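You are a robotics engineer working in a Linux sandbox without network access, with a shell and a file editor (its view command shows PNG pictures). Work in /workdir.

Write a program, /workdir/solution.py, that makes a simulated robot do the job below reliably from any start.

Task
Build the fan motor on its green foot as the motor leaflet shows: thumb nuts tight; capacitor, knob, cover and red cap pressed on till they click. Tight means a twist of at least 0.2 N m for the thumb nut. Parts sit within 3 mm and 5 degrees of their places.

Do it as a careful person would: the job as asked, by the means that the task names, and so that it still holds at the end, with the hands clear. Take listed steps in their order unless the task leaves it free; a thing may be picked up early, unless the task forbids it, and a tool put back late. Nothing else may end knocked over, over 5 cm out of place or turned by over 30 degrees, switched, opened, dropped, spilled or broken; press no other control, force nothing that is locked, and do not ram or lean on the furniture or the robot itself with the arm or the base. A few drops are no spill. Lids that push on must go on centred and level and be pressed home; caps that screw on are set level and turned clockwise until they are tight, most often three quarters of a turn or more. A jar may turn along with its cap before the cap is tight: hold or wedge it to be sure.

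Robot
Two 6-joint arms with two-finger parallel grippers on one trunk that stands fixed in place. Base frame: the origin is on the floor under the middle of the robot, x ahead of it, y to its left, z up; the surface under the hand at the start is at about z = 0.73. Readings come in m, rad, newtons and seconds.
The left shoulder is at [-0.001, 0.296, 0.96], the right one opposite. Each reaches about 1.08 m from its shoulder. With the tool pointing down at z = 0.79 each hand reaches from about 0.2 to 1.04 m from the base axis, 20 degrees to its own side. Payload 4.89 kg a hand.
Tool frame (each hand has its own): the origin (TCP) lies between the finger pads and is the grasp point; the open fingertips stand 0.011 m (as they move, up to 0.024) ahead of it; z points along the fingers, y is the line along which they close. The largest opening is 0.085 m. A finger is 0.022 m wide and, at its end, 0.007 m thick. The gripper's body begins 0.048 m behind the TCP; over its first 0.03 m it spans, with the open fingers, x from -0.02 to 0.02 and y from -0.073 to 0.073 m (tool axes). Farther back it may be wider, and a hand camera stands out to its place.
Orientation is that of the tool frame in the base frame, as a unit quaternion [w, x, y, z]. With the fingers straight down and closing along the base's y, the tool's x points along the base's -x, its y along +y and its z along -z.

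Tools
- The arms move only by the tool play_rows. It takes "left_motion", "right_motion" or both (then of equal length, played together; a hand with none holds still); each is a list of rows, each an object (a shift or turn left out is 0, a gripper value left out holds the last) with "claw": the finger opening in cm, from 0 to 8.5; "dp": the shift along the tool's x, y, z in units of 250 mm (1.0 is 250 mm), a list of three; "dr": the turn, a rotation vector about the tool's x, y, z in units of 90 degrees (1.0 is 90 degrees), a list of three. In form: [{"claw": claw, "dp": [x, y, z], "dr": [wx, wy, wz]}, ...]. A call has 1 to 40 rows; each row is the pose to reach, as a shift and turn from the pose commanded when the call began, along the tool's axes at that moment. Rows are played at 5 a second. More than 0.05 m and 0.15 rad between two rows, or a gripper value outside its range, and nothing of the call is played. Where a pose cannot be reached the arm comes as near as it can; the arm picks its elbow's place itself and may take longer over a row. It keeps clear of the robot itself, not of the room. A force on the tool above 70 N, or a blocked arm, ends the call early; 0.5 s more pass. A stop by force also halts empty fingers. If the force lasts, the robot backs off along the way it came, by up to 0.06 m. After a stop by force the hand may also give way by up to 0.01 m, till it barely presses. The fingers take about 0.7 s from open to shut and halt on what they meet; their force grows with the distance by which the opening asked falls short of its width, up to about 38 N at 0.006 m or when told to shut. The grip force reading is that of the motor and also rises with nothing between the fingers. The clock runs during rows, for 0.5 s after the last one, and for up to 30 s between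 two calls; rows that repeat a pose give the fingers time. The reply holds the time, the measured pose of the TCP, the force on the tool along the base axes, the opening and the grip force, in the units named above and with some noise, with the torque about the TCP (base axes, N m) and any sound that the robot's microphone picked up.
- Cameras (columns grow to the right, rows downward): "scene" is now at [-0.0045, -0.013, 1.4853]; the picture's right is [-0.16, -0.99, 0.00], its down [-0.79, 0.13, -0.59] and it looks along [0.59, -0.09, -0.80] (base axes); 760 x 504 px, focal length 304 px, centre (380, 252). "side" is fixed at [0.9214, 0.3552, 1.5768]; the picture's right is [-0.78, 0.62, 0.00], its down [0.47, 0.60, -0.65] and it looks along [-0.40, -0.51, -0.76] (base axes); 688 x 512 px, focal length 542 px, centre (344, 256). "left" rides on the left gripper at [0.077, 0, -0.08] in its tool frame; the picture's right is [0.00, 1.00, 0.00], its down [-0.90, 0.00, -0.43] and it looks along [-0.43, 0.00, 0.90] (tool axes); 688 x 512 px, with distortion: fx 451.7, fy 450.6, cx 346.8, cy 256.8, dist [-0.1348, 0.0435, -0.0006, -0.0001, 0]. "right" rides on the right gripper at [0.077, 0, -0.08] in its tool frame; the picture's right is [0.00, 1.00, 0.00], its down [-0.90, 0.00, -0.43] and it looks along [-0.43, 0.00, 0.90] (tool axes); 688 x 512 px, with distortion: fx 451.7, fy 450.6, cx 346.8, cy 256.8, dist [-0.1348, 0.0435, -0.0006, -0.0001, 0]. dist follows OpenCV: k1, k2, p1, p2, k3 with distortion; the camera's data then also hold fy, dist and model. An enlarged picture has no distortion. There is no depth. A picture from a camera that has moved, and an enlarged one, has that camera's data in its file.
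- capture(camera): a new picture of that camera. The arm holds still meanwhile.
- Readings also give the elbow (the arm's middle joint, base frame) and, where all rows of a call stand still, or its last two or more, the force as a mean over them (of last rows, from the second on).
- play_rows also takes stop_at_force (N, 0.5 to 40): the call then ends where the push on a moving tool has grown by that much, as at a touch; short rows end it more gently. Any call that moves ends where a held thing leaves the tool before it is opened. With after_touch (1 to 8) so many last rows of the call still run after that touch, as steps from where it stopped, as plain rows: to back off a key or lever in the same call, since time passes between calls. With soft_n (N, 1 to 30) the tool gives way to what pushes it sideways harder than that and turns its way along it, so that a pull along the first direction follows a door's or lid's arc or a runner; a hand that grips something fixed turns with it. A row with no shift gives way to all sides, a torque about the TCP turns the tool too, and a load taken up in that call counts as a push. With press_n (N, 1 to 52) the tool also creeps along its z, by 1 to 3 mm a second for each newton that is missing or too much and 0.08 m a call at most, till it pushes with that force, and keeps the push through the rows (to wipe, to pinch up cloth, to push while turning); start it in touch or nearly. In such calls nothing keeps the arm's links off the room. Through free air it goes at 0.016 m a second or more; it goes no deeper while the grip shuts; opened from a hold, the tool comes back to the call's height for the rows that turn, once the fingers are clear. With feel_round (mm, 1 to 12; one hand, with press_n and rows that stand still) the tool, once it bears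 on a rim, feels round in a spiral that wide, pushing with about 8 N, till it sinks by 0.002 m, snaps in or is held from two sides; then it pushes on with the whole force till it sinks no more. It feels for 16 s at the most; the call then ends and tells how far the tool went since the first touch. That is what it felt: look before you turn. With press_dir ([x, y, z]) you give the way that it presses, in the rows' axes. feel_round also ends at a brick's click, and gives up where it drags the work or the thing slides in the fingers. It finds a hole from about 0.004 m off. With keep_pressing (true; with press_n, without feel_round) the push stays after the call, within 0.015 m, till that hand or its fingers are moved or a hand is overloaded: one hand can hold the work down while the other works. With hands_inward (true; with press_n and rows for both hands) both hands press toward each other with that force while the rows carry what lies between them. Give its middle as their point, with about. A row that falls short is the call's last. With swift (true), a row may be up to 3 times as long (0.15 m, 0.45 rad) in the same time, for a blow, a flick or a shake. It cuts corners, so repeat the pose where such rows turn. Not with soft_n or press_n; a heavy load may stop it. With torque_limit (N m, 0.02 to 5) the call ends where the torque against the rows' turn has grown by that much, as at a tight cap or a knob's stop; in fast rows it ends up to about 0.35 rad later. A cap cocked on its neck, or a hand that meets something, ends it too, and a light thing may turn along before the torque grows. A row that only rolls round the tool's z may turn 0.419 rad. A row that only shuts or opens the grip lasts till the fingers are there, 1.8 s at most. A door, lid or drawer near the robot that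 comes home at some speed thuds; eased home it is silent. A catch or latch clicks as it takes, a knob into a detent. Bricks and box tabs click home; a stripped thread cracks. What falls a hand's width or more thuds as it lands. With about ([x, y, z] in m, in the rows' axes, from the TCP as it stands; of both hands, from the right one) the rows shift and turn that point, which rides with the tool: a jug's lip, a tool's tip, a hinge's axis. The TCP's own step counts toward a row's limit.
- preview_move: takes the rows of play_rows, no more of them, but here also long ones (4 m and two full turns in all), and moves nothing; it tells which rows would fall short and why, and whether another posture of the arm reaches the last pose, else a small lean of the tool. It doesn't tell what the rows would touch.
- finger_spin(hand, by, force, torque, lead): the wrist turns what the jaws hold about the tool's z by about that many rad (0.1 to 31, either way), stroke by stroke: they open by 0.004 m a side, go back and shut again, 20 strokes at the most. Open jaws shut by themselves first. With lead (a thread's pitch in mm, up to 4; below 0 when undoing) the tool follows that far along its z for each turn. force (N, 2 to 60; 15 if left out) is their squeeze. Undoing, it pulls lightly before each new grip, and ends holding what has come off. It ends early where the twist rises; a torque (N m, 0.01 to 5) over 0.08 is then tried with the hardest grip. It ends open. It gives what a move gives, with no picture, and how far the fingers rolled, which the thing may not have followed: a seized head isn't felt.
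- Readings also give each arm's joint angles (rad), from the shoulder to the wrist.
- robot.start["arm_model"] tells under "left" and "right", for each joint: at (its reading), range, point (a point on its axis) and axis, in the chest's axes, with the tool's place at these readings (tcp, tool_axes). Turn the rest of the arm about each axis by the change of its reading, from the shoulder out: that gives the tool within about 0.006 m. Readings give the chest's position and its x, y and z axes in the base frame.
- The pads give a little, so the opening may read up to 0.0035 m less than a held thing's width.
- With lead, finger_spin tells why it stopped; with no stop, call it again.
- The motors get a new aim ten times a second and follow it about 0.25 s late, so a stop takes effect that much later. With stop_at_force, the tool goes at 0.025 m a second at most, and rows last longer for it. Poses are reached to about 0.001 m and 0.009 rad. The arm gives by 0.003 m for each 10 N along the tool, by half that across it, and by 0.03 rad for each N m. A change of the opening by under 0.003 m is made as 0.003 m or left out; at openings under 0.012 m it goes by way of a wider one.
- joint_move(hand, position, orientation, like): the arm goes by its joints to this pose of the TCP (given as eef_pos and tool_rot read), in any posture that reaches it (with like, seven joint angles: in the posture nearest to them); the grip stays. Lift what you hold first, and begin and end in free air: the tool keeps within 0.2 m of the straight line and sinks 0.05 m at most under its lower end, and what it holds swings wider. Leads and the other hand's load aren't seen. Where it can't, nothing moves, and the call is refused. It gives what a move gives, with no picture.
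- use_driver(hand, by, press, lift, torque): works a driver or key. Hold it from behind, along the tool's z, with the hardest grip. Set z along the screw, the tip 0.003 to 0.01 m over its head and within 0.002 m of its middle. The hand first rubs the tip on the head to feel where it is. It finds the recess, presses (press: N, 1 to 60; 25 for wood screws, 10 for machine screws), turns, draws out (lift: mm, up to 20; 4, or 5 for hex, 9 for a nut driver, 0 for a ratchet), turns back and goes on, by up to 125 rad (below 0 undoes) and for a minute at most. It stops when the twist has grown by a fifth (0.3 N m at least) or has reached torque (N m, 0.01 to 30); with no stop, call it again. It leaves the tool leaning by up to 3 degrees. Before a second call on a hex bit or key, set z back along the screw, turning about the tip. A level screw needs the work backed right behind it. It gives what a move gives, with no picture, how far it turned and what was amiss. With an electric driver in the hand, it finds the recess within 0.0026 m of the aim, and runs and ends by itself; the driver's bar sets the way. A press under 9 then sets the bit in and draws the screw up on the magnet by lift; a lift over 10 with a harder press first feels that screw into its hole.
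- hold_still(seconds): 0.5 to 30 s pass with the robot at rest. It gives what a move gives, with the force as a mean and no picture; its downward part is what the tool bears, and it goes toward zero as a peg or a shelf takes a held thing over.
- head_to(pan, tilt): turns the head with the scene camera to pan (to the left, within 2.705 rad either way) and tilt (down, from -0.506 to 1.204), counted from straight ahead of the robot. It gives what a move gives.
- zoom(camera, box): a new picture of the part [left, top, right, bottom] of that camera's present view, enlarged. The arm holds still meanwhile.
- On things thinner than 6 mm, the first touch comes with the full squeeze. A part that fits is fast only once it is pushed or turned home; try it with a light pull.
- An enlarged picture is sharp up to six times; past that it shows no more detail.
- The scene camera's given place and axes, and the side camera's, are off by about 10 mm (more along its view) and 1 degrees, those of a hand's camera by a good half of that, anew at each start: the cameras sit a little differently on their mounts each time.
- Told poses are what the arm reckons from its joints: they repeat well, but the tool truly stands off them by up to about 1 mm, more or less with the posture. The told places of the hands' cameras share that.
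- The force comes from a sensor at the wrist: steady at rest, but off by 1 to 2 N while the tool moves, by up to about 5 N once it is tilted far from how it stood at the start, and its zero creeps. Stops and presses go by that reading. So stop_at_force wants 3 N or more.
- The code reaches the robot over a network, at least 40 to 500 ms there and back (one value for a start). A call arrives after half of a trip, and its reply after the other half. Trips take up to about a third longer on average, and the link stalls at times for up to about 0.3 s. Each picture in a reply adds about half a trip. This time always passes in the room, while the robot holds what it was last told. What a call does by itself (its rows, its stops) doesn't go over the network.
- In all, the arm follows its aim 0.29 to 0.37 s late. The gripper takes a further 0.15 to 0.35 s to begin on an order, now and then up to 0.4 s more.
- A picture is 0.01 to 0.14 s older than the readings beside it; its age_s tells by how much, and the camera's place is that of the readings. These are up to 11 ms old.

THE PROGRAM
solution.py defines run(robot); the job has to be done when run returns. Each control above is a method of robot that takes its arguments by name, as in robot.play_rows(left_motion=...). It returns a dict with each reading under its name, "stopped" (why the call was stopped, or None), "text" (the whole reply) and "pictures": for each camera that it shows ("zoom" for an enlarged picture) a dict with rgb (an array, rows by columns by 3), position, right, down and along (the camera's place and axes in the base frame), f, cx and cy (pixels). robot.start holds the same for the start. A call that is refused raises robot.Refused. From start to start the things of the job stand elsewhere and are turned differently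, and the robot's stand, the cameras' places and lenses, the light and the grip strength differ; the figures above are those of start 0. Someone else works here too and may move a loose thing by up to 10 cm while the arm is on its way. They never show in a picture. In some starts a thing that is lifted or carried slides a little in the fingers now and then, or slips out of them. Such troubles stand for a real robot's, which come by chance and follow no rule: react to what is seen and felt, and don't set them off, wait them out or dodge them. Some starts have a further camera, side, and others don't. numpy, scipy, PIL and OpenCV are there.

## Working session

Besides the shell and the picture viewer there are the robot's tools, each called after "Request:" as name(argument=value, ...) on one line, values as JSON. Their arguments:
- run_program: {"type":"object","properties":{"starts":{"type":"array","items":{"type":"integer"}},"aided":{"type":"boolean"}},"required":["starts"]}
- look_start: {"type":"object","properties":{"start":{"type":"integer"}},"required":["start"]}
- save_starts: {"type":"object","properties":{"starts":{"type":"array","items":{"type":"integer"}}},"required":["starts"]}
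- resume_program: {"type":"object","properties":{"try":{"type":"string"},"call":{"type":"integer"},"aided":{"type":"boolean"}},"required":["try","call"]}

Start 0 reads:
time_s: 0.0
left_eef_pos: [0.56, 0.025, 1.0439]
left_tool_rot: [0.0, -0.001, 1.0, 0.0]
left_wrist_force: [0.0, 0.0, 0.0]
left_torque: [0.0, 0.0, 0.0]
left_grip_width: 0.0852
left_grasp_force: 0.1
left_joint angles: [0.457, 0.332, 0.0, 1.435, 1.766, 1.571, 0.457]
left_elbow: [0.1811, 0.3529, 1.3619]
right_eef_pos: [0.5408, -0.508, 1.0491]
right_tool_rot: [0.0, 0.0, 1.0, 0.0]
right_wrist_force: [0.0, 0.0, 0.0]
right_torque: [0.0, 0.0, 0.0]
right_grip_width: 0.0852
right_grasp_force: 0.0
right_joint angles: [-0.459, -0.026, 0.0, 1.838, 1.813, 1.571, -0.459]
right_elbow: [0.0539, -0.409, 1.3851]
chest position: [-0.0001, 0.0001, 0.9601]
chest axes: [[1.0, 0.0004, 0.0], [-0.0004, 1.0, 0.0], [0.0, 0.0, 1.0]]
head pan, tilt: [-0.157, 0.935]
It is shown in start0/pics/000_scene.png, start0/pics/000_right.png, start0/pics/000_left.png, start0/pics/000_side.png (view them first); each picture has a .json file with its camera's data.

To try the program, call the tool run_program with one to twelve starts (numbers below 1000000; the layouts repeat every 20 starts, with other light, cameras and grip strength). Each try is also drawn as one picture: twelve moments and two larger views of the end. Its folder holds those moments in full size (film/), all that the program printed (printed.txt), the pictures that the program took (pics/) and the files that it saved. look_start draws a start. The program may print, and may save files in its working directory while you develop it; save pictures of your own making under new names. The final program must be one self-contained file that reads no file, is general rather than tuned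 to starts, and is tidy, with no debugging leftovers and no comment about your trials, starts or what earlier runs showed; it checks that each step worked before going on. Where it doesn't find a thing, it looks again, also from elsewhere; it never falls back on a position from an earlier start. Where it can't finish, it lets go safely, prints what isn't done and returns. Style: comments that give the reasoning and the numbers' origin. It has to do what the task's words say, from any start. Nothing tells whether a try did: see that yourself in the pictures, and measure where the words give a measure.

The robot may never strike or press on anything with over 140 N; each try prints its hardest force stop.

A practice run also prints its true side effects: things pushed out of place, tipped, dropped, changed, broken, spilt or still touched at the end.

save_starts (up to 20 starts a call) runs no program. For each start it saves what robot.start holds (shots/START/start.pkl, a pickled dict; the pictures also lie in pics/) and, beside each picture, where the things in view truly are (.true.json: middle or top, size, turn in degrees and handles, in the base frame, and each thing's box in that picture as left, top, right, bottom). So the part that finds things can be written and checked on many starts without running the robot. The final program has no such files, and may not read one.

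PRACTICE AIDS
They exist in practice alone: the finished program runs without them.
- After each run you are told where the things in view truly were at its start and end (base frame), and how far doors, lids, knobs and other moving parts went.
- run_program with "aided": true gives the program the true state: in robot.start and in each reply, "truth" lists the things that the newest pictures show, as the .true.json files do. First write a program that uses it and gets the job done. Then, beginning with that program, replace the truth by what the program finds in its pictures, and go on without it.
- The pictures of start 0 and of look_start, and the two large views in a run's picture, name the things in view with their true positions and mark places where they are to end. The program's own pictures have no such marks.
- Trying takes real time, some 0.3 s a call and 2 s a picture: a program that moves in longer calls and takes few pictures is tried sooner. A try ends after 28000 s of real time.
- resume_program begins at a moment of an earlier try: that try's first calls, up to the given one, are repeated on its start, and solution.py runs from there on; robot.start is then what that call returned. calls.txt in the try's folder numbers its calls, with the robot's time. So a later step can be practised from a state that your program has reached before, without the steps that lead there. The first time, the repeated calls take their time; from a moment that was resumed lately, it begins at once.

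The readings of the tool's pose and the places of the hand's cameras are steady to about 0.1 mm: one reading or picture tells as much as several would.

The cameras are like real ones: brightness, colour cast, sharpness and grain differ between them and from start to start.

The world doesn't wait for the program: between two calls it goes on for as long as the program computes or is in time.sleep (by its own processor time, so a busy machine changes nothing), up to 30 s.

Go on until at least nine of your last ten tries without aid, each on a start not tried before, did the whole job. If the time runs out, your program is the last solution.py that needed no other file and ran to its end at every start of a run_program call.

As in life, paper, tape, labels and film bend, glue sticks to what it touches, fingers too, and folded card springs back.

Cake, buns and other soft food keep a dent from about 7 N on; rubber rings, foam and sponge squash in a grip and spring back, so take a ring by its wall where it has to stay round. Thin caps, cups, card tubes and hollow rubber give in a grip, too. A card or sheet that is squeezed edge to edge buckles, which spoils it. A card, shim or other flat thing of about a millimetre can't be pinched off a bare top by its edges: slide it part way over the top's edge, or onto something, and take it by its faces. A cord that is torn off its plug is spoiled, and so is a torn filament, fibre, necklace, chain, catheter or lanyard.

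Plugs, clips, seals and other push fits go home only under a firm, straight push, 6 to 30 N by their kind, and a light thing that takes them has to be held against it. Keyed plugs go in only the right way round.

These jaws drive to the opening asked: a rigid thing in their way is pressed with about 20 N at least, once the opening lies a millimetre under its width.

```bash
cd /workdir; ls -laR . | head -50; cat start0/pics/*.json; nproc; free -g; python3 -V
```

```text
.:
total 16
drwxr-xr-x  4 agent agent 4096 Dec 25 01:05 .
drwxr-xr-x 22 root  root  4096 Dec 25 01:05 ..
drwxr-xr-x  2 agent agent 4096 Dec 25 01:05 pics
drwxr-xr-x  3 agent agent 4096 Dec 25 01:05 start0

./pics:
total 8
drwxr-xr-x 2 agent agent 4096 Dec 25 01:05 .
drwxr-xr-x 4 agent agent 4096 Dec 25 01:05 ..

./start0:
total 12
drwxr-xr-x 3 agent agent 4096 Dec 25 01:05 .
drwxr-xr-x 4 agent agent 4096 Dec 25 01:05 ..
drwxr-xr-x 2 agent agent 4096 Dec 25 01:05 pics

./start0/pics:
total 1976
drwxr-xr-x 2 agent agent   4096 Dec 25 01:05 .
drwxr-xr-x 3 agent agent   4096 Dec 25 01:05 ..
-rw-r--r-- 1 agent agent    273 Jan  1  1970 000_left.json
-rw-r--r-- 1 agent agent 448275 Jan  1  1970 000_left.png
-rw-r--r-- 1 agent agent    276 Jan  1  1970 000_right.json
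-rw-r--r-- 1 agent agent 427888 Jan  1  1970 000_right.png
-rw-r--r-- 1 agent agent    200 Jan  1  1970 000_scene.json
-rw-r--r-- 1 agent agent 512686 Jan  1  1970 000_scene.png
-rw-r--r-- 1 agent agent    198 Jan  1  1970 000_side.json
-rw-r--r-- 1 agent agent 598110 Jan  1  1970 000_side.png
{"position": [0.4838, 0.0254, 1.123], "right": [-0.0006, 1.0, -0.0004], "down": [0.9029, 0.0007, 0.4299], "along": [0.4299, -0.0, -0.9029], "f": 451.7, "cx": 346.8, "cy": 256.8, "fy": 450.6, "dist": [-0.1348, 0.0435, -0.0006, -0.0001, 0], "model": "radial", "age_s": 0.049}{"position": [0.4639, -0.508, 1.1294], "right": [0.0002, 1.0, 0.0001], "down": [0.9026, -0.0001, 0.4306], "along": [0.4306, -0.0001, -0.9026], "f": 451.7, "cx": 346.8, "cy": 256.8, "fy": 450.6, "dist": [-0.1348, 0.0435, -0.0006, -0.0001, 0], "model": "radial", "age_s": 0.025}{"position": [-0.0045, -0.013, 1.4853], "right": [-0.1564, -0.9877, 0.0], "down": [-0.7946, 0.1258, -0.5939], "along": [0.5866, -0.0929, -0.8045], "f": 304.4, "cx": 380.0, "cy": 252.0, "age_s": 0.047}{"position": [0.9214, 0.3552, 1.5768], "right": [-0.7826, 0.6225, 0.0], "down": [0.4733, 0.5951, -0.6495], "along": [-0.4043, -0.5083, -0.7604], "f": 542.5, "cx": 344.0, "cy": 256.0, "age_s": 0.056}2
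               total        used        free      shared  buff/cache   available
Mem:               3           0           3           0           0           3
Swap:              0           0           0
Python 3.13.15
```

View /workdir/start0/pics/000_scene.png

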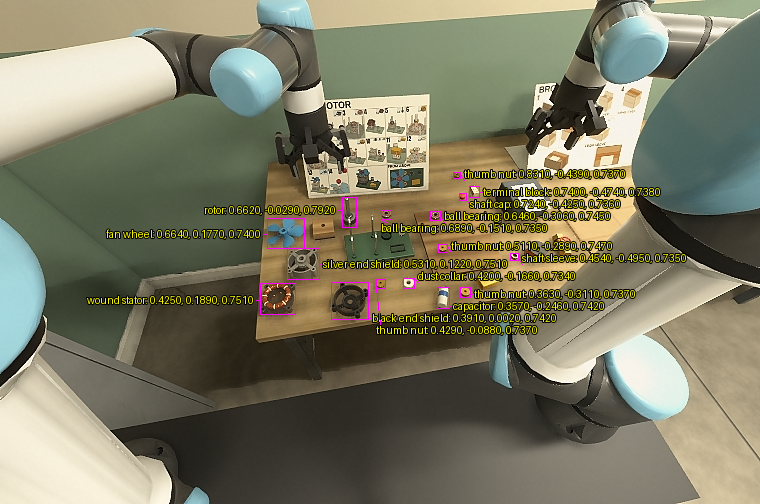

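View /workdir/start0/pics/000_right.png

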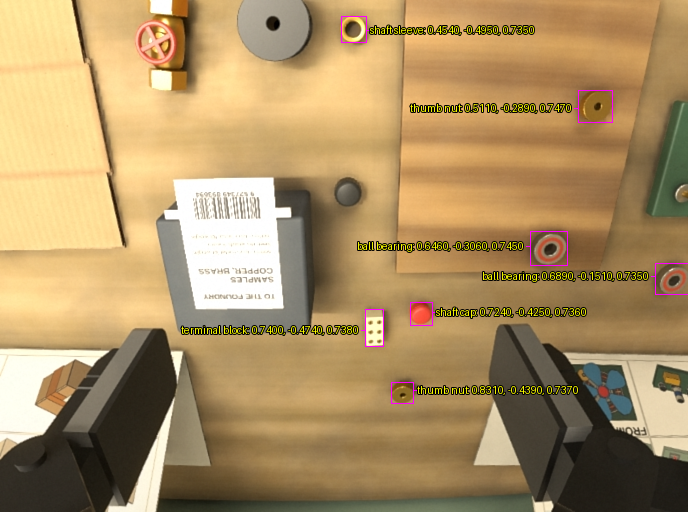

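View /workdir/start0/pics/000_left.png

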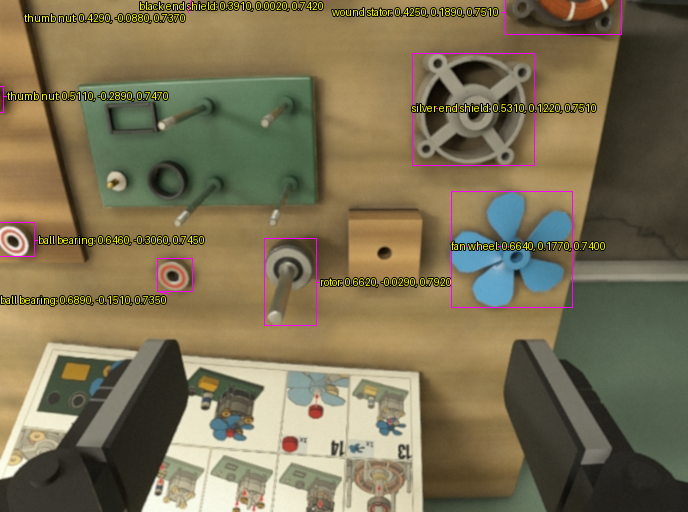

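View /workdir/start0/pics/000_side.png

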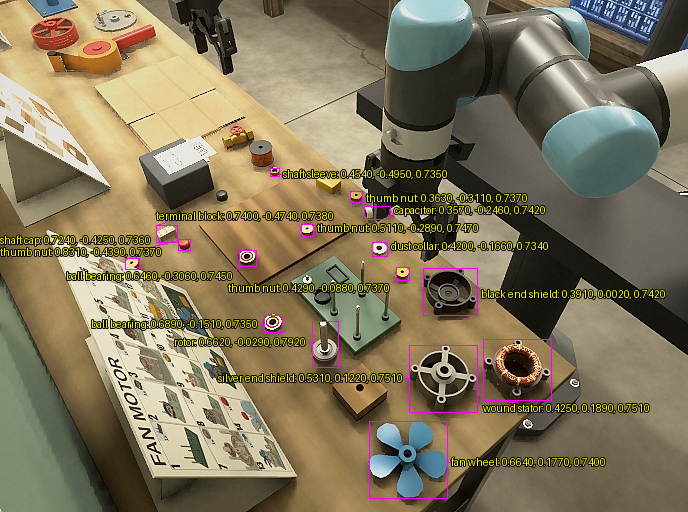

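Request:
save_starts(starts=[0,1,2,3,4,5,6,7,8,9,10,11,12,13,14,15,16,17,18,19])

```text
shots/0: start.pkl, pics/000_scene.true.json, pics/000_right.true.json, pics/000_left.true.json, pics/000_side.true.json
shots/1: start.pkl, pics/000_scene.true.json, pics/000_right.true.json, pics/000_left.true.json, pics/000_side.true.json
shots/2: start.pkl, pics/000_scene.true.json, pics/000_right.true.json, pics/000_left.true.json, pics/000_side.true.json
shots/3: start.pkl, pics/000_scene.true.json, pics/000_right.true.json, pics/000_left.true.json, pics/000_side.true.json
shots/4: start.pkl, pics/000_scene.true.json, pics/000_right.true.json, pics/000_left.true.json, pics/000_side.true.json
shots/5: start.pkl, pics/000_scene.true.json, pics/000_right.true.json, pics/000_left.true.json, pics/000_side.true.json
shots/6: start.pkl, pics/000_scene.true.json, pics/000_right.true.json, pics/000_left.true.json, pics/000_side.true.json
shots/7: start.pkl, pics/000_scene.true.json, pics/000_right.true.json, pics/000_left.true.json, pics/000_side.true.json
shots/8: start.pkl, pics/000_scene.true.json, pics/000_right.true.json, pics/000_left.true.json, pics/000_side.true.json
shots/9: start.pkl, pics/000_scene.true.json, pics/000_right.true.json, pics/000_left.true.json, pics/000_side.true.json
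shots/10: start.pkl, pics/000_scene.true.json, pics/000_right.true.json, pics/000_left.true.json, pics/000_side.true.json
shots/11: start.pkl, pics/000_scene.true.json, pics/000_right.true.json, pics/000_left.true.json, pics/000_side.true.json
shots/12: start.pkl, pics/000_scene.true.json, pics/000_right.true.json, pics/000_left.true.json, pics/000_side.true.json
shots/13: start.pkl, pics/000_scene.true.json, pics/000_right.true.json, pics/000_left.true.json, pics/000_side.true.json
shots/14: start.pkl, pics/000_scene.true.json, pics/000_right.true.json, pics/000_left.true.json, pics/000_side.true.json
shots/15: start.pkl, pics/000_scene.true.json, pics/000_right.true.json, pics/000_left.true.json, pics/000_side.true.json
shots/16: start.pkl, pics/000_scene.true.json, pics/000_right.true.json, pics/000_left.true.json, pics/000_side.true.json
shots/17: start.pkl, pics/000_scene.true.json, pics/000_right.true.json, pics/000_left.true.json, pics/000_side.true.json
shots/18: start.pkl, pics/000_scene.true.json, pics/000_right.true.json, pics/000_left.true.json, pics/000_side.true.json
shots/19: start.pkl, pics/000_scene.true.json, pics/000_right.true.json, pics/000_left.true.json, pics/000_side.true.json
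```

Request:
look_start(start=1)

```text
time_s: 0.0
left_eef_pos: [0.6344, 0.2591, 1.0208]
left_tool_rot: [0.0, 0.0, 1.0, 0.0]
left_wrist_force: [0.0, 0.0, 0.0]
left_torque: [0.0, 0.0, 0.0]
left_grip_width: 0.0852
left_grasp_force: 0.1
left_joint angles: [0.047, 0.25, 0.0, 1.604, 1.854, 1.571, 0.047]
left_elbow: [0.164, 0.4081, 1.3722]
right_eef_pos: [0.6964, -0.2813, 0.9921]
right_tool_rot: [0.001, 0.0, 1.0, 0.0]
right_wrist_force: [0.0, 0.0, 0.0]
right_torque: [0.0, 0.0, 0.0]
right_grip_width: 0.0852
right_grasp_force: 0.0
right_joint angles: [0.007, 0.394, 0.0, 1.484, 1.88, 1.571, 0.007]
right_elbow: [0.223, -0.4121, 1.3522]
chest position: [-0.0, 0.0001, 0.96]
chest axes: [[1.0, 0.0, 0.0], [0.0, 1.0, 0.0], [0.0, 0.0, 1.0]]
head pan, tilt: [-0.016, 1.077]
pictures: runs/002_start1/pics/000_scene.png, runs/002_start1/pics/000_right.png, runs/002_start1/pics/000_left.png, runs/002_start1/pics/000_side.png
```

```bash
cd /workdir; ls shots/0 shots/0/pics; python3 - <<'E'
import json,pickle
print(json.dumps(json.load(open('shots/0/pics/000_scene.true.json')))[:6000])
d=pickle.load(open('shots/0/start.pkl','rb'))
for k,v in d.items():
    if k=='pictures':
        for c,p in v.items(): print(c,{a:(b if a!='rgb' else b.shape) for a,b in p.items()})
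    else: print(k,repr(v)[:3000])
E
pip list 2>/dev/null
```

```text
shots/0:
pics
start.pkl

shots/0/pics:
000_left.json
000_left.png
000_left.true.json
000_right.json
000_right.png
000_right.true.json
000_scene.json
000_scene.png
000_scene.true.json
000_side.json
000_side.png
000_side.true.json
{"time_s": 0.0, "things": [{"name": "black end shield", "centre": [0.391, 0.002, 0.742], "size": [0.084, 0.084, 0.024], "yaw": -116.0, "tilt": 0, "foot_top_z": [0.73, 0.754], "box": [331, 282, 368, 319]}, {"name": "ball bearing", "centre": [0.646, -0.306, 0.745], "size": [0.032, 0.032, 0.01], "yaw": -15.0, "tilt": 0, "foot_top_z": [0.74, 0.75], "box": [430, 211, 440, 220]}, {"name": "wound stator", "centre": [0.425, 0.189, 0.751], "size": [0.081, 0.081, 0.042], "yaw": -97.0, "tilt": 0, "foot_top_z": [0.73, 0.772], "box": [260, 283, 295, 314]}, {"name": "rotor", "centre": [0.662, -0.029, 0.792], "size": [0.044, 0.042, 0.125], "yaw": 30.0, "tilt": 0, "foot_top_z": [0.73, 0.855], "box": [342, 197, 356, 227]}, {"name": "shaft sleeve", "centre": [0.454, -0.495, 0.735], "size": [0.02, 0.02, 0.01], "yaw": -92.0, "tilt": 0, "foot_top_z": [0.73, 0.74], "box": [510, 253, 518, 260]}, {"name": "ball bearing", "centre": [0.689, -0.151, 0.735], "size": [0.032, 0.032, 0.01], "yaw": -7.0, "tilt": 0, "foot_top_z": [0.73, 0.74], "box": [381, 210, 391, 219]}, {"name": "silver end shield", "centre": [0.531, 0.122, 0.751], "size": [0.084, 0.084, 0.042], "yaw": -5.0, "tilt": 0, "foot_top_z": [0.73, 0.772], "box": [287, 248, 319, 279]}, {"name": "dust collar", "centre": [0.42, -0.166, 0.734], "size": [0.03, 0.03, 0.008], "yaw": 48.0, "tilt": 0, "foot_top_z": [0.73, 0.738], "box": [403, 278, 414, 288]}, {"name": "fan wheel", "centre": [0.664, 0.177, 0.74], "size": [0.113, 0.119, 0.02], "yaw": -91.0, "tilt":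 0, "foot_top_z": [0.73, 0.75], "box": [267, 218, 304, 248]}, {"name": "terminal block", "centre": [0.74, -0.474, 0.738], "size": [0.036, 0.018, 0.016], "yaw": -178.0, "tilt": 0, "foot_top_z": [0.73, 0.746], "box": [469, 186, 479, 197]}, {"name": "thumb nut", "centre": [0.429, -0.088, 0.737], "size": [0.025, 0.025, 0.014], "yaw": 128.0, "tilt": 0, "foot_top_z": [0.73, 0.744], "box": [376, 279, 385, 288]}, {"name": "thumb nut", "centre": [0.363, -0.311, 0.737], "size": [0.025, 0.025, 0.014], "yaw": -105.0, "tilt": 0, "foot_top_z": [0.73, 0.744], "box": [460, 287, 470, 297]}, {"name": "thumb nut", "centre": [0.511, -0.289, 0.747], "size": [0.025, 0.025, 0.014], "yaw": -77.0, "tilt": 0, "foot_top_z": [0.74, 0.754], "box": [438, 244, 447, 252]}, {"name": "thumb nut", "centre": [0.831, -0.439, 0.737], "size": [0.025, 0.025, 0.014], "yaw": 180.0, "tilt": 0, "foot_top_z": [0.73, 0.744], "box": [453, 172, 460, 178]}, {"name": "shaft cap", "centre": [0.724, -0.425, 0.736], "size": [0.022, 0.022, 0.013], "yaw": -126.0, "tilt": 0, "foot_top_z": [0.73, 0.743], "box": [459, 193, 466, 200]}, {"name": "capacitor", "centre": [0.357, -0.246, 0.742], "size": [0.025, 0.024, 0.052], "yaw": 67.0, "tilt": 90, "foot_top_z": [0.73, 0.754], "box": [437, 287, 449, 308]}]}
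stopped None
text 'time_s: 0.0\nleft_eef_pos: [0.56, 0.025, 1.0439]\nleft_tool_rot: [0.0, -0.001, 1.0, 0.0]\nleft_wrist_force: [0.0, 0.0, 0.0]\nleft_torque: [0.0, 0.0, 0.0]\nleft_grip_width: 0.0852\nleft_grasp_force: 0.1\nleft_joint angles: [0.457, 0.332, 0.0, 1.435, 1.766, 1.571, 0.457]\nleft_elbow: [0.1811, 0.3529, 1.3619]\nright_eef_pos: [0.5408, -0.508, 1.0491]\nright_tool_rot: [0.0, 0.0, 1.0, 0.0]\nright_wrist_force: [0.0, 0.0, 0.0]\nright_torque: [0.0, 0.0, 0.0]\nright_grip_width: 0.0852\nright_grasp_force: 0.0\nright_joint angles: [-0.459, -0.026, 0.0, 1.838, 1.813, 1.571, -0.459]\nright_elbow: [0.0539, -0.409, 1.3851]\nchest position: [-0.0001, 0.0001, 0.9601]\nchest axes: [[1.0, 0.0004, 0.0], [-0.0004, 1.0, 0.0], [0.0, 0.0, 1.0]]\nhead pan, tilt: [-0.157, 0.935]'
time_s 0.0
left_eef_pos [0.56, 0.025, 1.0439]
left_tool_rot [0.0, -0.001, 1.0, 0.0]
left_wrist_force [0.0, 0.0, 0.0]
left_torque [0.0, 0.0, 0.0]
left_grip_width 0.0852
left_grasp_force 0.1
left_joint angles [0.457, 0.332, 0.0, 1.435, 1.766, 1.571, 0.457]
left_elbow [0.1811, 0.3529, 1.3619]
right_eef_pos [0.5408, -0.508, 1.0491]
right_tool_rot [0.0, 0.0, 1.0, 0.0]
right_wrist_force [0.0, 0.0, 0.0]
right_torque [0.0, 0.0, 0.0]
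right_grip_width 0.0852
right_grasp_force 0.0
right_joint angles [-0.459, -0.026, 0.0, 1.838, 1.813, 1.571, -0.459]
right_elbow [0.0539, -0.409, 1.3851]
chest position [-0.0001, 0.0001, 0.9601]
chest axes [[1.0, 0.0004, 0.0], [-0.0004, 1.0, 0.0], [0.0, 0.0, 1.0]]
head pan, tilt [-0.157, 0.935]
scene {'position': array([-0.0045, -0.013 ,  1.4853]), 'right': array([-0.1564, -0.9877,  0.    ]), 'down': array([-0.7946,  0.1258, -0.5939]), 'along': array([ 0.5866, -0.0929, -0.8045]), 'f': 304.4, 'cx': 380.0, 'cy': 252.0, 'age_s': 0.047, 'rgb': (504, 760, 3)}
right {'position': array([ 0.4639, -0.508 ,  1.1294]), 'right': array([2.e-04, 1.e+00, 1.e-04]), 'down': array([ 9.026e-01, -1.000e-04,  4.306e-01]), 'along': array([ 4.306e-01, -1.000e-04, -9.026e-01]), 'f': 451.7, 'cx': 346.8, 'cy': 256.8, 'fy': 450.6, 'dist': array([-1.348e-01,  4.350e-02, -6.000e-04, -1.000e-04,  0.000e+00]), 'model': 'radial', 'age_s': 0.025, 'rgb': (512, 688, 3)}
left {'position': array([0.4838, 0.0254, 1.123 ]), 'right': array([-6.e-04,  1.e+00, -4.e-04]), 'down': array([9.029e-01, 7.000e-04, 4.299e-01]), 'along': array([ 0.4299, -0.    , -0.9029]), 'f': 451.7, 'cx': 346.8, 'cy': 256.8, 'fy': 450.6, 'dist': array([-1.348e-01,  4.350e-02, -6.000e-04, -1.000e-04,  0.000e+00]), 'model': 'radial', 'age_s': 0.049, 'rgb': (512, 688, 3)}
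side {'position': array([0.9214, 0.3552, 1.5768]), 'right': array([-0.7826,  0.6225,  0.    ]), 'down': array([ 0.4733,  0.5951, -0.6495]), 'along': array([-0.4043, -0.5083, -0.7604]), 'f': 542.5, 'cx': 344.0, 'cy': 256.0, 'age_s': 0.056, 'rgb': (512, 688, 3)}
arm_model {'left': {'at': [0.45658, 0.33196, 0.0, 1.43396, 1.7661, 1.57027, 0.4571], 'range': [[-2.96706, 2.96706], [-1.65806, 1.95477], [0.0, 0.0], [0.03491, 2.86234], [-1.15192, 4.76475], [-2.96706, 2.96706], [-3.05433, 3.05433]], 'point': [[0.06, 0.42, 0.0], [-0.0008, 0.2961, 0.0], [-0.0008, 0.2961, 0.0], [0.1812, 0.3526, 0.4018], [0.5264, 0.1831, 0.3258], [0.4704, 0.0691, 0.3258], [0.5601, 0.0249, 0.2258]], 'axis': [[0.0, 0.0, -1.0], [0.441, 0.8975, 0.0], [0.0, 0.0, 0.0], [0.441, 0.8975, 0.0], [-0.441, -0.8975, 0.0], [0.8975, -0.441, 0.0003], [0.0, 0.0007, 1.0]], 'slides': [False, False, False, False, False, False, False], 'tcp': [0.5601, 0.0248, 0.0838], 'tool_axes': [[-1.0, -0.0005, 0.0], [-0.0005, 1.0, -0.0007], [0.0, -0.0007, -1.0]]}, 'right': {'at': [-0.45955, -0.02566, 0.0, 1.83748, 1.8127, 1.5708, -0.45955], 'range': [[-2.96706, 2.96706], [-1.65806, 1.95477], [0.0, 0.0], [0.03491, 2.86234], [-1.15192, 4.76475], [-2.96706, 2.96706], [-3.05433, 3.05433]], 'point': [[0.06, -0.42, 0.0], [0.1212, -0.2963, 0.0], [0.1212, -0.2963, 0.0], [0.0534, -0.4089, 0.4249], [0.3946, -0.5777, 0.3313], [0.4509, -0.4639, 0.3313], [0.5406, -0.5083, 0.2314]], 'axis': [[0.0, 0.0, 1.0], [0.4435, 0.8963, 0.0], [0.0, 0.0, 0.0], [0.4435, 0.8963, 0.0], [-0.4435, -0.8963, 0.0], [-0.8963, 0.4435, -0.0009], [0.0008, -0.0004, -1.0]], 'slides': [False, False, False, False, False, False, False], 'tcp': [0.5407, -0.5083, 0.0893], 'tool_axes': [[-1.0, -0.0001, -0.0008], [-0.0001, 1.0, -0.0004], [0.0008, -0.0004, -1.0]]}}
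```

View /workdir/runs/002_start1/pics/000_scene.png

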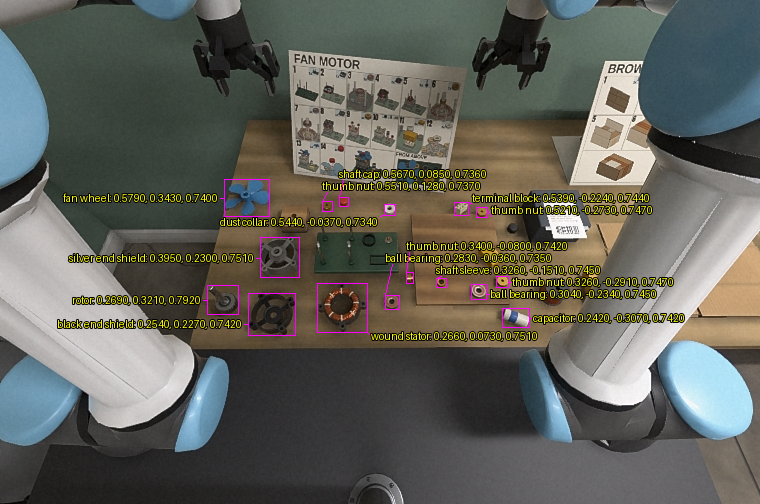

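View /workdir/runs/002_start1/pics/000_side.png

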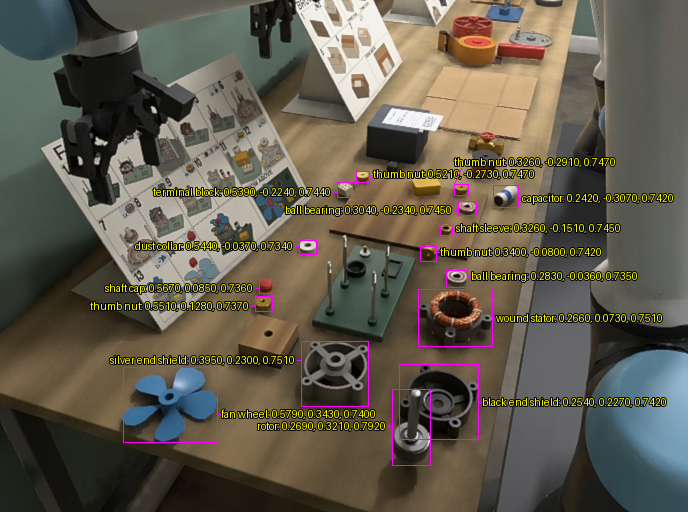

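```bash
cd /workdir; python3 - <<'E'
import json,glob
for s in range(20):
    seen={}
    for f in sorted(glob.glob(f'shots/{s}/pics/*.true.json')):
        d=json.load(open(f))
        for t in d['things']:
            seen[(t['name'],tuple(t.get('centre',t.get('top',[]))))]=t
        ex=[k for k in d if k not in('things','time_s')]
        if ex: print(ex)
    print('---',s,len(seen))
    print('; '.join(f"{t['name']} {t['centre']} y{t['yaw']:.0f}"+(f" TILT{t['tilt']}" if t['tilt'] else '') for k,t in sorted(seen.items())))
E
cat > solution.py <<'E'
import numpy as np
def run(robot):
    r=robot.zoom(camera='scene',box=[285,45,470,185])
    print(r['text'])
    for b in ([288,60,380,125],[375,60,467,125],[288,115,380,180],[375,115,467,180]):
        robot.zoom(camera='scene',box=b)
E
```

```text
--- 0 16
ball bearing [0.646, -0.306, 0.745] y-15; ball bearing [0.689, -0.151, 0.735] y-7; black end shield [0.391, 0.002, 0.742] y-116; capacitor [0.357, -0.246, 0.742] y67 TILT90; dust collar [0.42, -0.166, 0.734] y48; fan wheel [0.664, 0.177, 0.74] y-91; rotor [0.662, -0.029, 0.792] y30; shaft cap [0.724, -0.425, 0.736] y-126; shaft sleeve [0.454, -0.495, 0.735] y-92; silver end shield [0.531, 0.122, 0.751] y-5; terminal block [0.74, -0.474, 0.738] y-178; thumb nut [0.363, -0.311, 0.737] y-105; thumb nut [0.429, -0.088, 0.737] y128; thumb nut [0.511, -0.289, 0.747] y-77; thumb nut [0.831, -0.439, 0.737] y180; wound stator [0.425, 0.189, 0.751] y-97
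--- 1 16
ball bearing [0.283, -0.036, 0.735] y140; ball bearing [0.304, -0.234, 0.745] y108; black end shield [0.254, 0.227, 0.742] y-99; capacitor [0.242, -0.307, 0.742] y157 TILT90; dust collar [0.544, -0.037, 0.734] y50; fan wheel [0.579, 0.343, 0.74] y-167; rotor [0.269, 0.321, 0.792] y141; shaft cap [0.567, 0.085, 0.736] y-66; shaft sleeve [0.326, -0.151, 0.745] y101; silver end shield [0.395, 0.23, 0.751] y102; terminal block [0.539, -0.224, 0.744] y-44 TILT20; thumb nut [0.326, -0.291, 0.747] y-122; thumb nut [0.34, -0.08, 0.742] y-1 TILT90; thumb nut [0.521, -0.273, 0.747] y-67; thumb nut [0.551, 0.128, 0.737] y-88; wound stator [0.266, 0.073, 0.751] y49
--- 2 16
ball bearing [0.448, 0.081, 0.735] y-42; ball bearing [0.697, -0.365, 0.741] y-114 TILT23; black end shield [0.437, 0.18, 0.742] y171; capacitor [0.753, -0.131, 0.742] y74 TILT90; dust collar [0.754, -0.035, 0.734] y-106; fan wheel [0.784, 0.273, 0.74] y-179; rotor [0.547, 0.133, 0.792] y-99; shaft cap [0.438, -0.325, 0.736] y143; shaft sleeve [0.631, -0.209, 0.745] y139; silver end shield [0.61, 0.3, 0.751] y-101; terminal block [0.565, -0.395, 0.738] y117; thumb nut [0.439, -0.196, 0.737] y36; thumb nut [0.678, -0.151, 0.747] y-48; thumb nut [0.734, -0.205, 0.74] y-113 TILT49; thumb nut [0.758, 0.054, 0.737] y81; wound stator [0.458, -0.015, 0.751] y137
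--- 3 16
ball bearing [0.425, -0.052, 0.735] y92; ball bearing [0.453, 0.013, 0.735] y1; black end shield [0.452, 0.114, 0.742] y-105; capacitor [0.661, -0.448, 0.742] y0 TILT90; dust collar [0.7, 0.033, 0.734] y110; fan wheel [0.814, 0.191, 0.74] y82; rotor [0.552, 0.128, 0.792] y-96; shaft cap [0.363, -0.071, 0.736] y-121; shaft sleeve [0.377, -0.199, 0.735] y-130; silver end shield [0.522, 0.231, 0.751] y-101; terminal block [0.357, -0.272, 0.738] y9; thumb nut [0.418, -0.113, 0.737] y7; thumb nut [0.599, -0.215, 0.747] y16; thumb nut [0.665, -0.048, 0.737] y159; thumb nut [0.739, -0.386, 0.737] y-18; wound stator [0.402, 0.243, 0.751] y61
--- 4 16
ball bearing [0.449, -0.185, 0.735] y133; ball bearing [0.514, 0.036, 0.735] y-79; black end shield [0.424, -0.055, 0.742] y-12; capacitor [0.706, -0.441, 0.742] y17 TILT90; dust collar [0.387, -0.152, 0.734] y-32; fan wheel [0.668, 0.175, 0.74] y-88; rotor [0.677, -0.045, 0.792] y-2; shaft cap [0.793, -0.407, 0.736] y-4; shaft sleeve [0.393, -0.244, 0.735] y143; silver end shield [0.525, 0.165, 0.751] y-85; terminal block [0.535, -0.453, 0.748] y80; thumb nut [0.37, -0.455, 0.737] y-27; thumb nut [0.492, -0.267, 0.747] y-71; thumb nut [0.603, -0.266, 0.747] y162; thumb nut [0.641, -0.323, 0.747] y144; wound stator [0.411, 0.075, 0.751] y74
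--- 5 16
ball bearing [0.703, -0.02, 0.735] y113; ball bearing [0.836, -0.244, 0.735] y-117; black end shield [0.439, 0.205, 0.742] y-101; capacitor [0.497, -0.133, 0.752] y-63 TILT90; dust collar [0.684, 0.056, 0.734] y38; fan wheel [0.749, 0.332, 0.74] y0; rotor [0.559, 0.212, 0.792] y-64; shaft cap [0.416, 0.123, 0.736] y160; shaft sleeve [0.378, -0.299, 0.735] y-5; silver end shield [0.597, 0.332, 0.751] y29; terminal block [0.762, -0.236, 0.738] y50; thumb nut [0.368, -0.067, 0.737] y-157; thumb nut [0.392, -0.22, 0.737] y163; thumb nut [0.424, 0.044, 0.737] y44; thumb nut [0.453, -0.286, 0.747] y78; wound stator [0.424, 0.33, 0.751] y-82
--- 6 16
ball bearing [0.512, -0.257, 0.745] y-150; ball bearing [0.532, -0.179, 0.745] y93; black end shield [0.43, 0.157, 0.742] y76; capacitor [0.438, -0.055, 0.742] y47 TILT90; dust collar [0.378, -0.081, 0.734] y76; fan wheel [0.673, 0.316, 0.74] y-87; rotor [0.44, 0.059, 0.792] y-56; shaft cap [0.405, -0.33, 0.736] y-105; shaft sleeve [0.404, -0.127, 0.735] y163; silver end shield [0.487, 0.288, 0.751] y-145; terminal block [0.798, -0.228, 0.738] y-48; thumb nut [0.381, -0.172, 0.737] y176; thumb nut [0.534, -0.358, 0.737] y21; thumb nut [0.673, 0.013, 0.737] y-50; thumb nut [0.78, -0.283, 0.737] y18; wound stator [0.689, 0.119, 0.751] y-92
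--- 7 16
ball bearing [0.345, -0.154, 0.735] y-115; ball bearing [0.592, -0.188, 0.744] y107 TILT38; black end shield [0.358, 0.045, 0.742] y52; capacitor [0.653, -0.066, 0.742] y-77 TILT90; dust collar [0.47, -0.455, 0.734] y132; fan wheel [0.702, 0.173, 0.74] y-86; rotor [0.626, 0.057, 0.803] y-97; shaft cap [0.664, -0.173, 0.736] y173; shaft sleeve [0.699, -0.438, 0.735] y88; silver end shield [0.459, 0.181, 0.751] y2; terminal block [0.317, -0.077, 0.738] y18; thumb nut [0.331, -0.255, 0.737] y106; thumb nut [0.413, -0.152, 0.737] y148; thumb nut [0.457, -0.353, 0.747] y74; thumb nut [0.506, -0.335, 0.747] y-98; wound stator [0.346, 0.225, 0.751] y-83
--- 8 16
ball bearing [0.228, -0.315, 0.735] y-157; ball bearing [0.355, -0.152, 0.745] y-105; black end shield [0.272, 0.133, 0.742] y-80; capacitor [0.543, -0.28, 0.748] y-117 TILT77; dust collar [0.648, -0.208, 0.734] y-59; fan wheel [0.51, 0.312, 0.74] y-90; rotor [0.594, 0.152, 0.751] y24 TILT90; shaft cap [0.457, -0.1, 0.746] y-156; shaft sleeve [0.195, 0.044, 0.735] y-11; silver end shield [0.379, 0.259, 0.751] y-101; terminal block [0.396, -0.361, 0.738] y134; thumb nut [0.226, -0.138, 0.737] y30; thumb nut [0.238, -0.025, 0.737] y92; thumb nut [0.268, 0.044, 0.737] y127; thumb nut [0.539, 0.001, 0.737] y-111; wound stator [0.264, 0.274, 0.751] y-84
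--- 9 16
ball bearing [0.429, -0.274, 0.735] y156; ball bearing [0.775, -0.336, 0.735] y-137; black end shield [0.475, 0.082, 0.742] y149; capacitor [0.452, -0.158, 0.742] y-102 TILT90; dust collar [0.493, -0.032, 0.734] y-59; fan wheel [0.7, 0.235, 0.74] y88; rotor [0.743, -0.14, 0.792] y-26; shaft cap [0.421, -0.325, 0.736] y-5; shaft sleeve [0.416, -0.063, 0.735] y104; silver end shield [0.563, 0.204, 0.751] y-8; terminal block [0.648, -0.381, 0.748] y-121; thumb nut [0.445, -0.108, 0.737] y-22; thumb nut [0.561, -0.202, 0.747] y110; thumb nut [0.621, -0.183, 0.741] y48 TILT48; thumb nut [0.777, -0.418, 0.737] y76; wound stator [0.449, 0.206, 0.751] y-166
--- 10 16
ball bearing [0.631, -0.314, 0.741] y175 TILT24; ball bearing [0.734, 0.032, 0.735] y-80; black end shield [0.476, 0.187, 0.742] y33; capacitor [0.454, -0.029, 0.742] y-175 TILT90; dust collar [0.492, 0.073, 0.734] y-96; fan wheel [0.737, 0.324, 0.74] y-87; rotor [0.614, 0.197, 0.792] y104; shaft cap [0.443, -0.098, 0.736] y32; shaft sleeve [0.79, -0.369, 0.735] y152; silver end shield [0.587, 0.324, 0.751] y-93; terminal block [0.588, -0.391, 0.738] y54; thumb nut [0.41, -0.266, 0.737] y-80; thumb nut [0.577, -0.222, 0.747] y-159; thumb nut [0.694, -0.226, 0.747] y8; thumb nut [0.753, 0.123, 0.737] y-134; wound stator [0.453, 0.311, 0.751] y-75
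--- 11 16
ball bearing [0.383, -0.064, 0.735] y-90; ball bearing [0.698, -0.046, 0.735] y95; black end shield [0.392, 0.017, 0.742] y-95; capacitor [0.676, -0.476, 0.742] y67 TILT90; dust collar [0.403, -0.266, 0.734] y-23; fan wheel [0.722, 0.166, 0.74] y179; rotor [0.777, 0.05, 0.751] y108 TILT90; shaft cap [0.717, -0.145, 0.736] y-29; shaft sleeve [0.353, -0.309, 0.735] y-68; silver end shield [0.591, 0.161, 0.751] y3; terminal block [0.499, -0.447, 0.748] y-73; thumb nut [0.608, -0.496, 0.737] y-120; thumb nut [0.641, -0.27, 0.747] y-101; thumb nut [0.657, -0.165, 0.737] y-95; thumb nut [0.66, -0.381, 0.747] y-68; wound stator [0.404, 0.157, 0.751] y164
--- 12 16
ball bearing [0.324, -0.119, 0.735] y-81; ball bearing [0.399, -0.38, 0.745] y17; black end shield [0.378, 0.036, 0.742] y-98; capacitor [0.546, -0.467, 0.749] y8 TILT107; dust collar [0.322, -0.386, 0.734] y64; fan wheel [0.663, 0.186, 0.74] y71; rotor [0.51, 0.089, 0.751] y-98 TILT90; shaft cap [0.586, -0.434, 0.746] y-170; shaft sleeve [0.463, -0.27, 0.745] y104; silver end shield [0.487, 0.147, 0.751] y177; terminal block [0.402, -0.125, 0.738] y60; thumb nut [0.33, -0.302, 0.737] y-161; thumb nut [0.402, -0.211, 0.737] y-73; thumb nut [0.543, -0.316, 0.747] y-107; thumb nut [0.669, -0.324, 0.737] y-57; wound stator [0.325, 0.169, 0.751] y1
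--- 13 16
ball bearing [0.672, -0.207, 0.745] y65; ball bearing [0.918, -0.244, 0.735] y155; black end shield [0.498, 0.218, 0.742] y64; capacitor [0.723, -0.338, 0.742] y-120 TILT90; dust collar [0.492, 0.06, 0.734] y10; fan wheel [0.755, 0.294, 0.74] y-94; rotor [0.869, 0.18, 0.767] y147 TILT58; shaft cap [0.792, -0.06, 0.736] y-50; shaft sleeve [0.585, -0.208, 0.745] y-168; silver end shield [0.793, 0.03, 0.751] y104; terminal block [0.476, -0.07, 0.738] y-131; thumb nut [0.549, 0.007, 0.737] y-170; thumb nut [0.688, -0.283, 0.747] y16; thumb nut [0.739, -0.168, 0.747] y144; thumb nut [0.779, -0.273, 0.747] y-117; wound stator [0.612, 0.235, 0.751] y-91
--- 14 16
ball bearing [0.443, -0.052, 0.745] y-78; ball bearing [0.747, -0.264, 0.735] y-27; black end shield [0.364, 0.129, 0.742] y-129; capacitor [0.389, -0.009, 0.743] y39 TILT90; dust collar [0.377, -0.218, 0.744] y60; fan wheel [0.744, 0.381, 0.74] y-14; rotor [0.326, 0.256, 0.792] y170; shaft cap [0.335, -0.054, 0.736] y167; shaft sleeve [0.38, -0.284, 0.735] y96; silver end shield [0.496, 0.339, 0.751] y-40; terminal block [0.592, -0.267, 0.738] y173; thumb nut [0.31, -0.175, 0.737] y177; thumb nut [0.335, -0.116, 0.737] y39; thumb nut [0.517, -0.296, 0.737] y-28; thumb nut [0.656, 0.076, 0.737] y-55; wound stator [0.366, 0.382, 0.751] y92
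--- 15 16
ball bearing [0.314, -0.004, 0.735] y-124; ball bearing [0.661, -0.014, 0.735] y153; black end shield [0.378, 0.119, 0.742] y90; capacitor [0.664, -0.144, 0.742] y-174 TILT90; dust collar [0.602, 0.011, 0.734] y-128; fan wheel [0.61, 0.262, 0.74] y-90; rotor [0.653, 0.101, 0.792] y-68; shaft cap [0.503, -0.301, 0.746] y16; shaft sleeve [0.328, -0.332, 0.735] y-147; silver end shield [0.466, 0.253, 0.751] y-95; terminal block [0.311, -0.133, 0.738] y-81; thumb nut [0.335, -0.2, 0.737] y16; thumb nut [0.37, -0.001, 0.737] y-99; thumb nut [0.573, -0.352, 0.747] y9; thumb nut [0.667, -0.192, 0.737] y43; wound stator [0.357, 0.247, 0.751] y-102
--- 16 16
ball bearing [0.636, -0.103, 0.735] y-2; ball bearing [0.719, -0.505, 0.735] y-123; black end shield [0.353, -0.092, 0.742] y25; capacitor [0.705, -0.367, 0.742] y-161 TILT90; dust collar [0.329, -0.285, 0.734] y-172; fan wheel [0.63, 0.174, 0.74] y11; rotor [0.471, 0.047, 0.792] y150; shaft cap [0.665, -0.261, 0.736] y-65; shaft sleeve [0.337, -0.333, 0.735] y40; silver end shield [0.481, 0.137, 0.751] y-88; terminal block [0.583, -0.371, 0.748] y-77; thumb nut [0.395, -0.187, 0.737] y-126; thumb nut [0.492, -0.547, 0.737] y176; thumb nut [0.59, -0.272, 0.747] y-55; thumb nut [0.618, -0.008, 0.737] y95; wound stator [0.38, 0.139, 0.751] y-88
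--- 17 16
ball bearing [0.446, -0.022, 0.735] y-10; ball bearing [0.687, -0.024, 0.735] y-65; black end shield [0.423, 0.17, 0.742] y63; capacitor [0.543, -0.333, 0.742] y-88 TILT90; dust collar [0.657, 0.058, 0.734] y-124; fan wheel [0.625, 0.322, 0.74] y-85; rotor [0.592, 0.203, 0.792] y31; shaft cap [0.511, -0.378, 0.736] y33; shaft sleeve [0.691, -0.219, 0.735] y-74; silver end shield [0.495, 0.304, 0.751] y-85; terminal block [0.4, -0.187, 0.738] y-123; thumb nut [0.395, 0.068, 0.737] y109; thumb nut [0.461, -0.211, 0.747] y90; thumb nut [0.555, -0.213, 0.747] y141; thumb nut [0.761, -0.329, 0.737] y131; wound stator [0.39, 0.31, 0.751] y177
--- 18 16
ball bearing [0.514, 0.187, 0.735] y8; ball bearing [0.67, -0.026, 0.735] y-87; black end shield [0.367, 0.17, 0.742] y109; capacitor [0.525, -0.34, 0.742] y94 TILT90; dust collar [0.702, 0.074, 0.734] y108; fan wheel [0.678, 0.362, 0.74] y-106; rotor [0.587, 0.196, 0.792] y-21; shaft cap [0.38, -0.092, 0.736] y49; shaft sleeve [0.431, 0.032, 0.735] y-162; silver end shield [0.535, 0.311, 0.751] y91; terminal block [0.508, -0.275, 0.748] y-66; thumb nut [0.373, -0.157, 0.737] y111; thumb nut [0.417, -0.012, 0.737] y73; thumb nut [0.576, -0.238, 0.747] y143; thumb nut [0.708, -0.104, 0.737] y143; wound stator [0.399, 0.339, 0.751] y-113
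--- 19 16
ball bearing [0.288, -0.448, 0.735] y174; ball bearing [0.631, -0.458, 0.735] y-33; black end shield [0.277, -0.165, 0.742] y175; capacitor [0.389, -0.313, 0.752] y-41 TILT90; dust collar [0.25, -0.268, 0.734] y177; fan wheel [0.569, 0.176, 0.74] y-17; rotor [0.603, -0.012, 0.792] y27; shaft cap [0.426, -0.429, 0.746] y47; shaft sleeve [0.565, -0.471, 0.735] y149; silver end shield [0.431, 0.135, 0.751] y179; terminal block [0.348, -0.252, 0.748] y147; thumb nut [0.297, -0.333, 0.737] y175; thumb nut [0.368, -0.44, 0.747] y94; thumb nut [0.421, -0.526, 0.737] y168; thumb nut [0.619, -0.094, 0.737] y-133; wound stator [0.341, -0.036, 0.751] y78
```

Request:
run_program(starts=[1], aided=true)

```text
start 1: the program ran to its end; ended at 1 s after 5 calls; force stops 0; side effects: none; picture: runs/003_start1/film.png
truly, at the start (base frame, m): black end shield middle [0.254, 0.227, 0.742], turned -99.0 degrees; ball bearing middle [0.304, -0.234, 0.745], turned 108.0 degrees; wound stator middle [0.266, 0.073, 0.751], turned 49.0 degrees; rotor middle [0.269, 0.321, 0.792], turned 141.0 degrees; shaft sleeve middle [0.326, -0.151, 0.745], turned 101.0 degrees; ball bearing middle [0.283, -0.036, 0.735], turned 140.0 degrees; silver end shield middle [0.395, 0.23, 0.751], turned 102.0 degrees; dust collar middle [0.544, -0.037, 0.734], turned 50.0 degrees; fan wheel middle [0.579, 0.343, 0.74], turned -167.0 degrees; terminal block middle [0.539, -0.224, 0.744], turned -44.0 degrees; thumb nut middle [0.34, -0.08, 0.742], turned -1.0 degrees; thumb nut middle [0.521, -0.273, 0.747], turned -67.0 degrees; thumb nut middle [0.326, -0.291, 0.747], turned -122.0 degrees; thumb nut middle [0.551, 0.128, 0.737], turned -88.0 degrees; shaft cap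 middle [0.567, 0.085, 0.736], turned -66.0 degrees; capacitor middle [0.242, -0.307, 0.742], turned 157.0 degrees
truly, at the end (base frame, m): black end shield middle [0.254, 0.227, 0.742], turned -99.0 degrees; ball bearing middle [0.304, -0.234, 0.745], turned 108.0 degrees; wound stator middle [0.266, 0.073, 0.751], turned 49.0 degrees; rotor middle [0.269, 0.321, 0.792], turned 141.0 degrees; shaft sleeve middle [0.326, -0.151, 0.745], turned 101.0 degrees; ball bearing middle [0.283, -0.036, 0.735], turned 140.0 degrees; silver end shield middle [0.395, 0.23, 0.751], turned 102.0 degrees; dust collar middle [0.544, -0.037, 0.734], turned 50.0 degrees; fan wheel middle [0.579, 0.343, 0.74], turned -167.0 degrees; terminal block middle [0.539, -0.224, 0.744], turned -44.0 degrees; thumb nut middle [0.34, -0.08, 0.742], turned -1.0 degrees; thumb nut middle [0.521, -0.273, 0.747], turned -67.0 degrees; thumb nut middle [0.326, -0.291, 0.747], turned -122.0 degrees; thumb nut middle [0.551, 0.128, 0.737], turned -88.0 degrees; shaft cap middle [0.567, 0.085, 0.736], turned -66.0 degrees; capacitor middle [0.242, -0.307, 0.742], turned 157.0 degrees
3.60 times; it has an f, cx and cy of its own
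```

```bash
cd /workdir; ls -R runs/003_start1; cat runs/003_start1/calls.txt; cat runs/003_start1/pics/*zoom*.json | head -c 1500
```

```text
runs/003_start1:
calls.txt
film
film.png
pics
printed.txt
solution.py

runs/003_start1/film:
00_0s.png
01_0s.png
02_0s.png
03_0s.png
04_0s.png
05_0s.png
06_1s.png
07_1s.png
08_1s.png
09_1s.png
10_1s.png
11_1s.png

runs/003_start1/pics:
000_left.json
000_left.png
000_right.json
000_right.png
000_scene.json
000_scene.png
000_side.json
000_side.png
001_zoom.json
001_zoom.png
002_zoom.json
002_zoom.png
003_zoom.json
003_zoom.png
004_zoom.json
004_zoom.png
005_zoom.json
005_zoom.png
1 0.1 s zoom
2 0.3 s zoom
3 0.5 s zoom
4 0.7 s zoom
5 0.9 s zoom
{"position": [-0.0142, -0.0011, 1.4743], "right": [-0.015, -0.9999, 0.0], "down": [-0.8805, 0.0133, -0.4738], "along": [0.4738, -0.0071, -0.8806], "f": 1252.5, "cx": 389.0, "cy": 745.2, "age_s": 0.114}{"position": [-0.0142, -0.0011, 1.4743], "right": [-0.015, -0.9999, 0.0], "down": [-0.8805, 0.0133, -0.4738], "along": [0.4738, -0.0071, -0.8806], "f": 2697.6, "cx": 736.7, "cy": 1488.7, "age_s": 0.091}{"position": [-0.0142, -0.0011, 1.4743], "right": [-0.015, -0.9999, 0.0], "down": [-0.8805, 0.0132, -0.4738], "along": [0.4738, -0.0071, -0.8806], "f": 2697.6, "cx": 62.1, "cy": 1488.7, "age_s": 0.091}{"position": [-0.0142, -0.0011, 1.4743], "right": [-0.015, -0.9999, 0.0], "down": [-0.8805, 0.0133, -0.4738], "along": [0.4738, -0.0071, -0.8806], "f": 2697.6, "cx": 736.7, "cy": 1062.3, "age_s": 0.092}{"position": [-0.0142, -0.0011, 1.4743], "right": [-0.015, -0.9999, 0.0], "down": [-0.8805, 0.0133, -0.4738], "along": [0.4738, -0.0071, -0.8806], "f": 2697.6, "cx": 62.1, "cy": 1062.3, "age_s": 0.105}
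```

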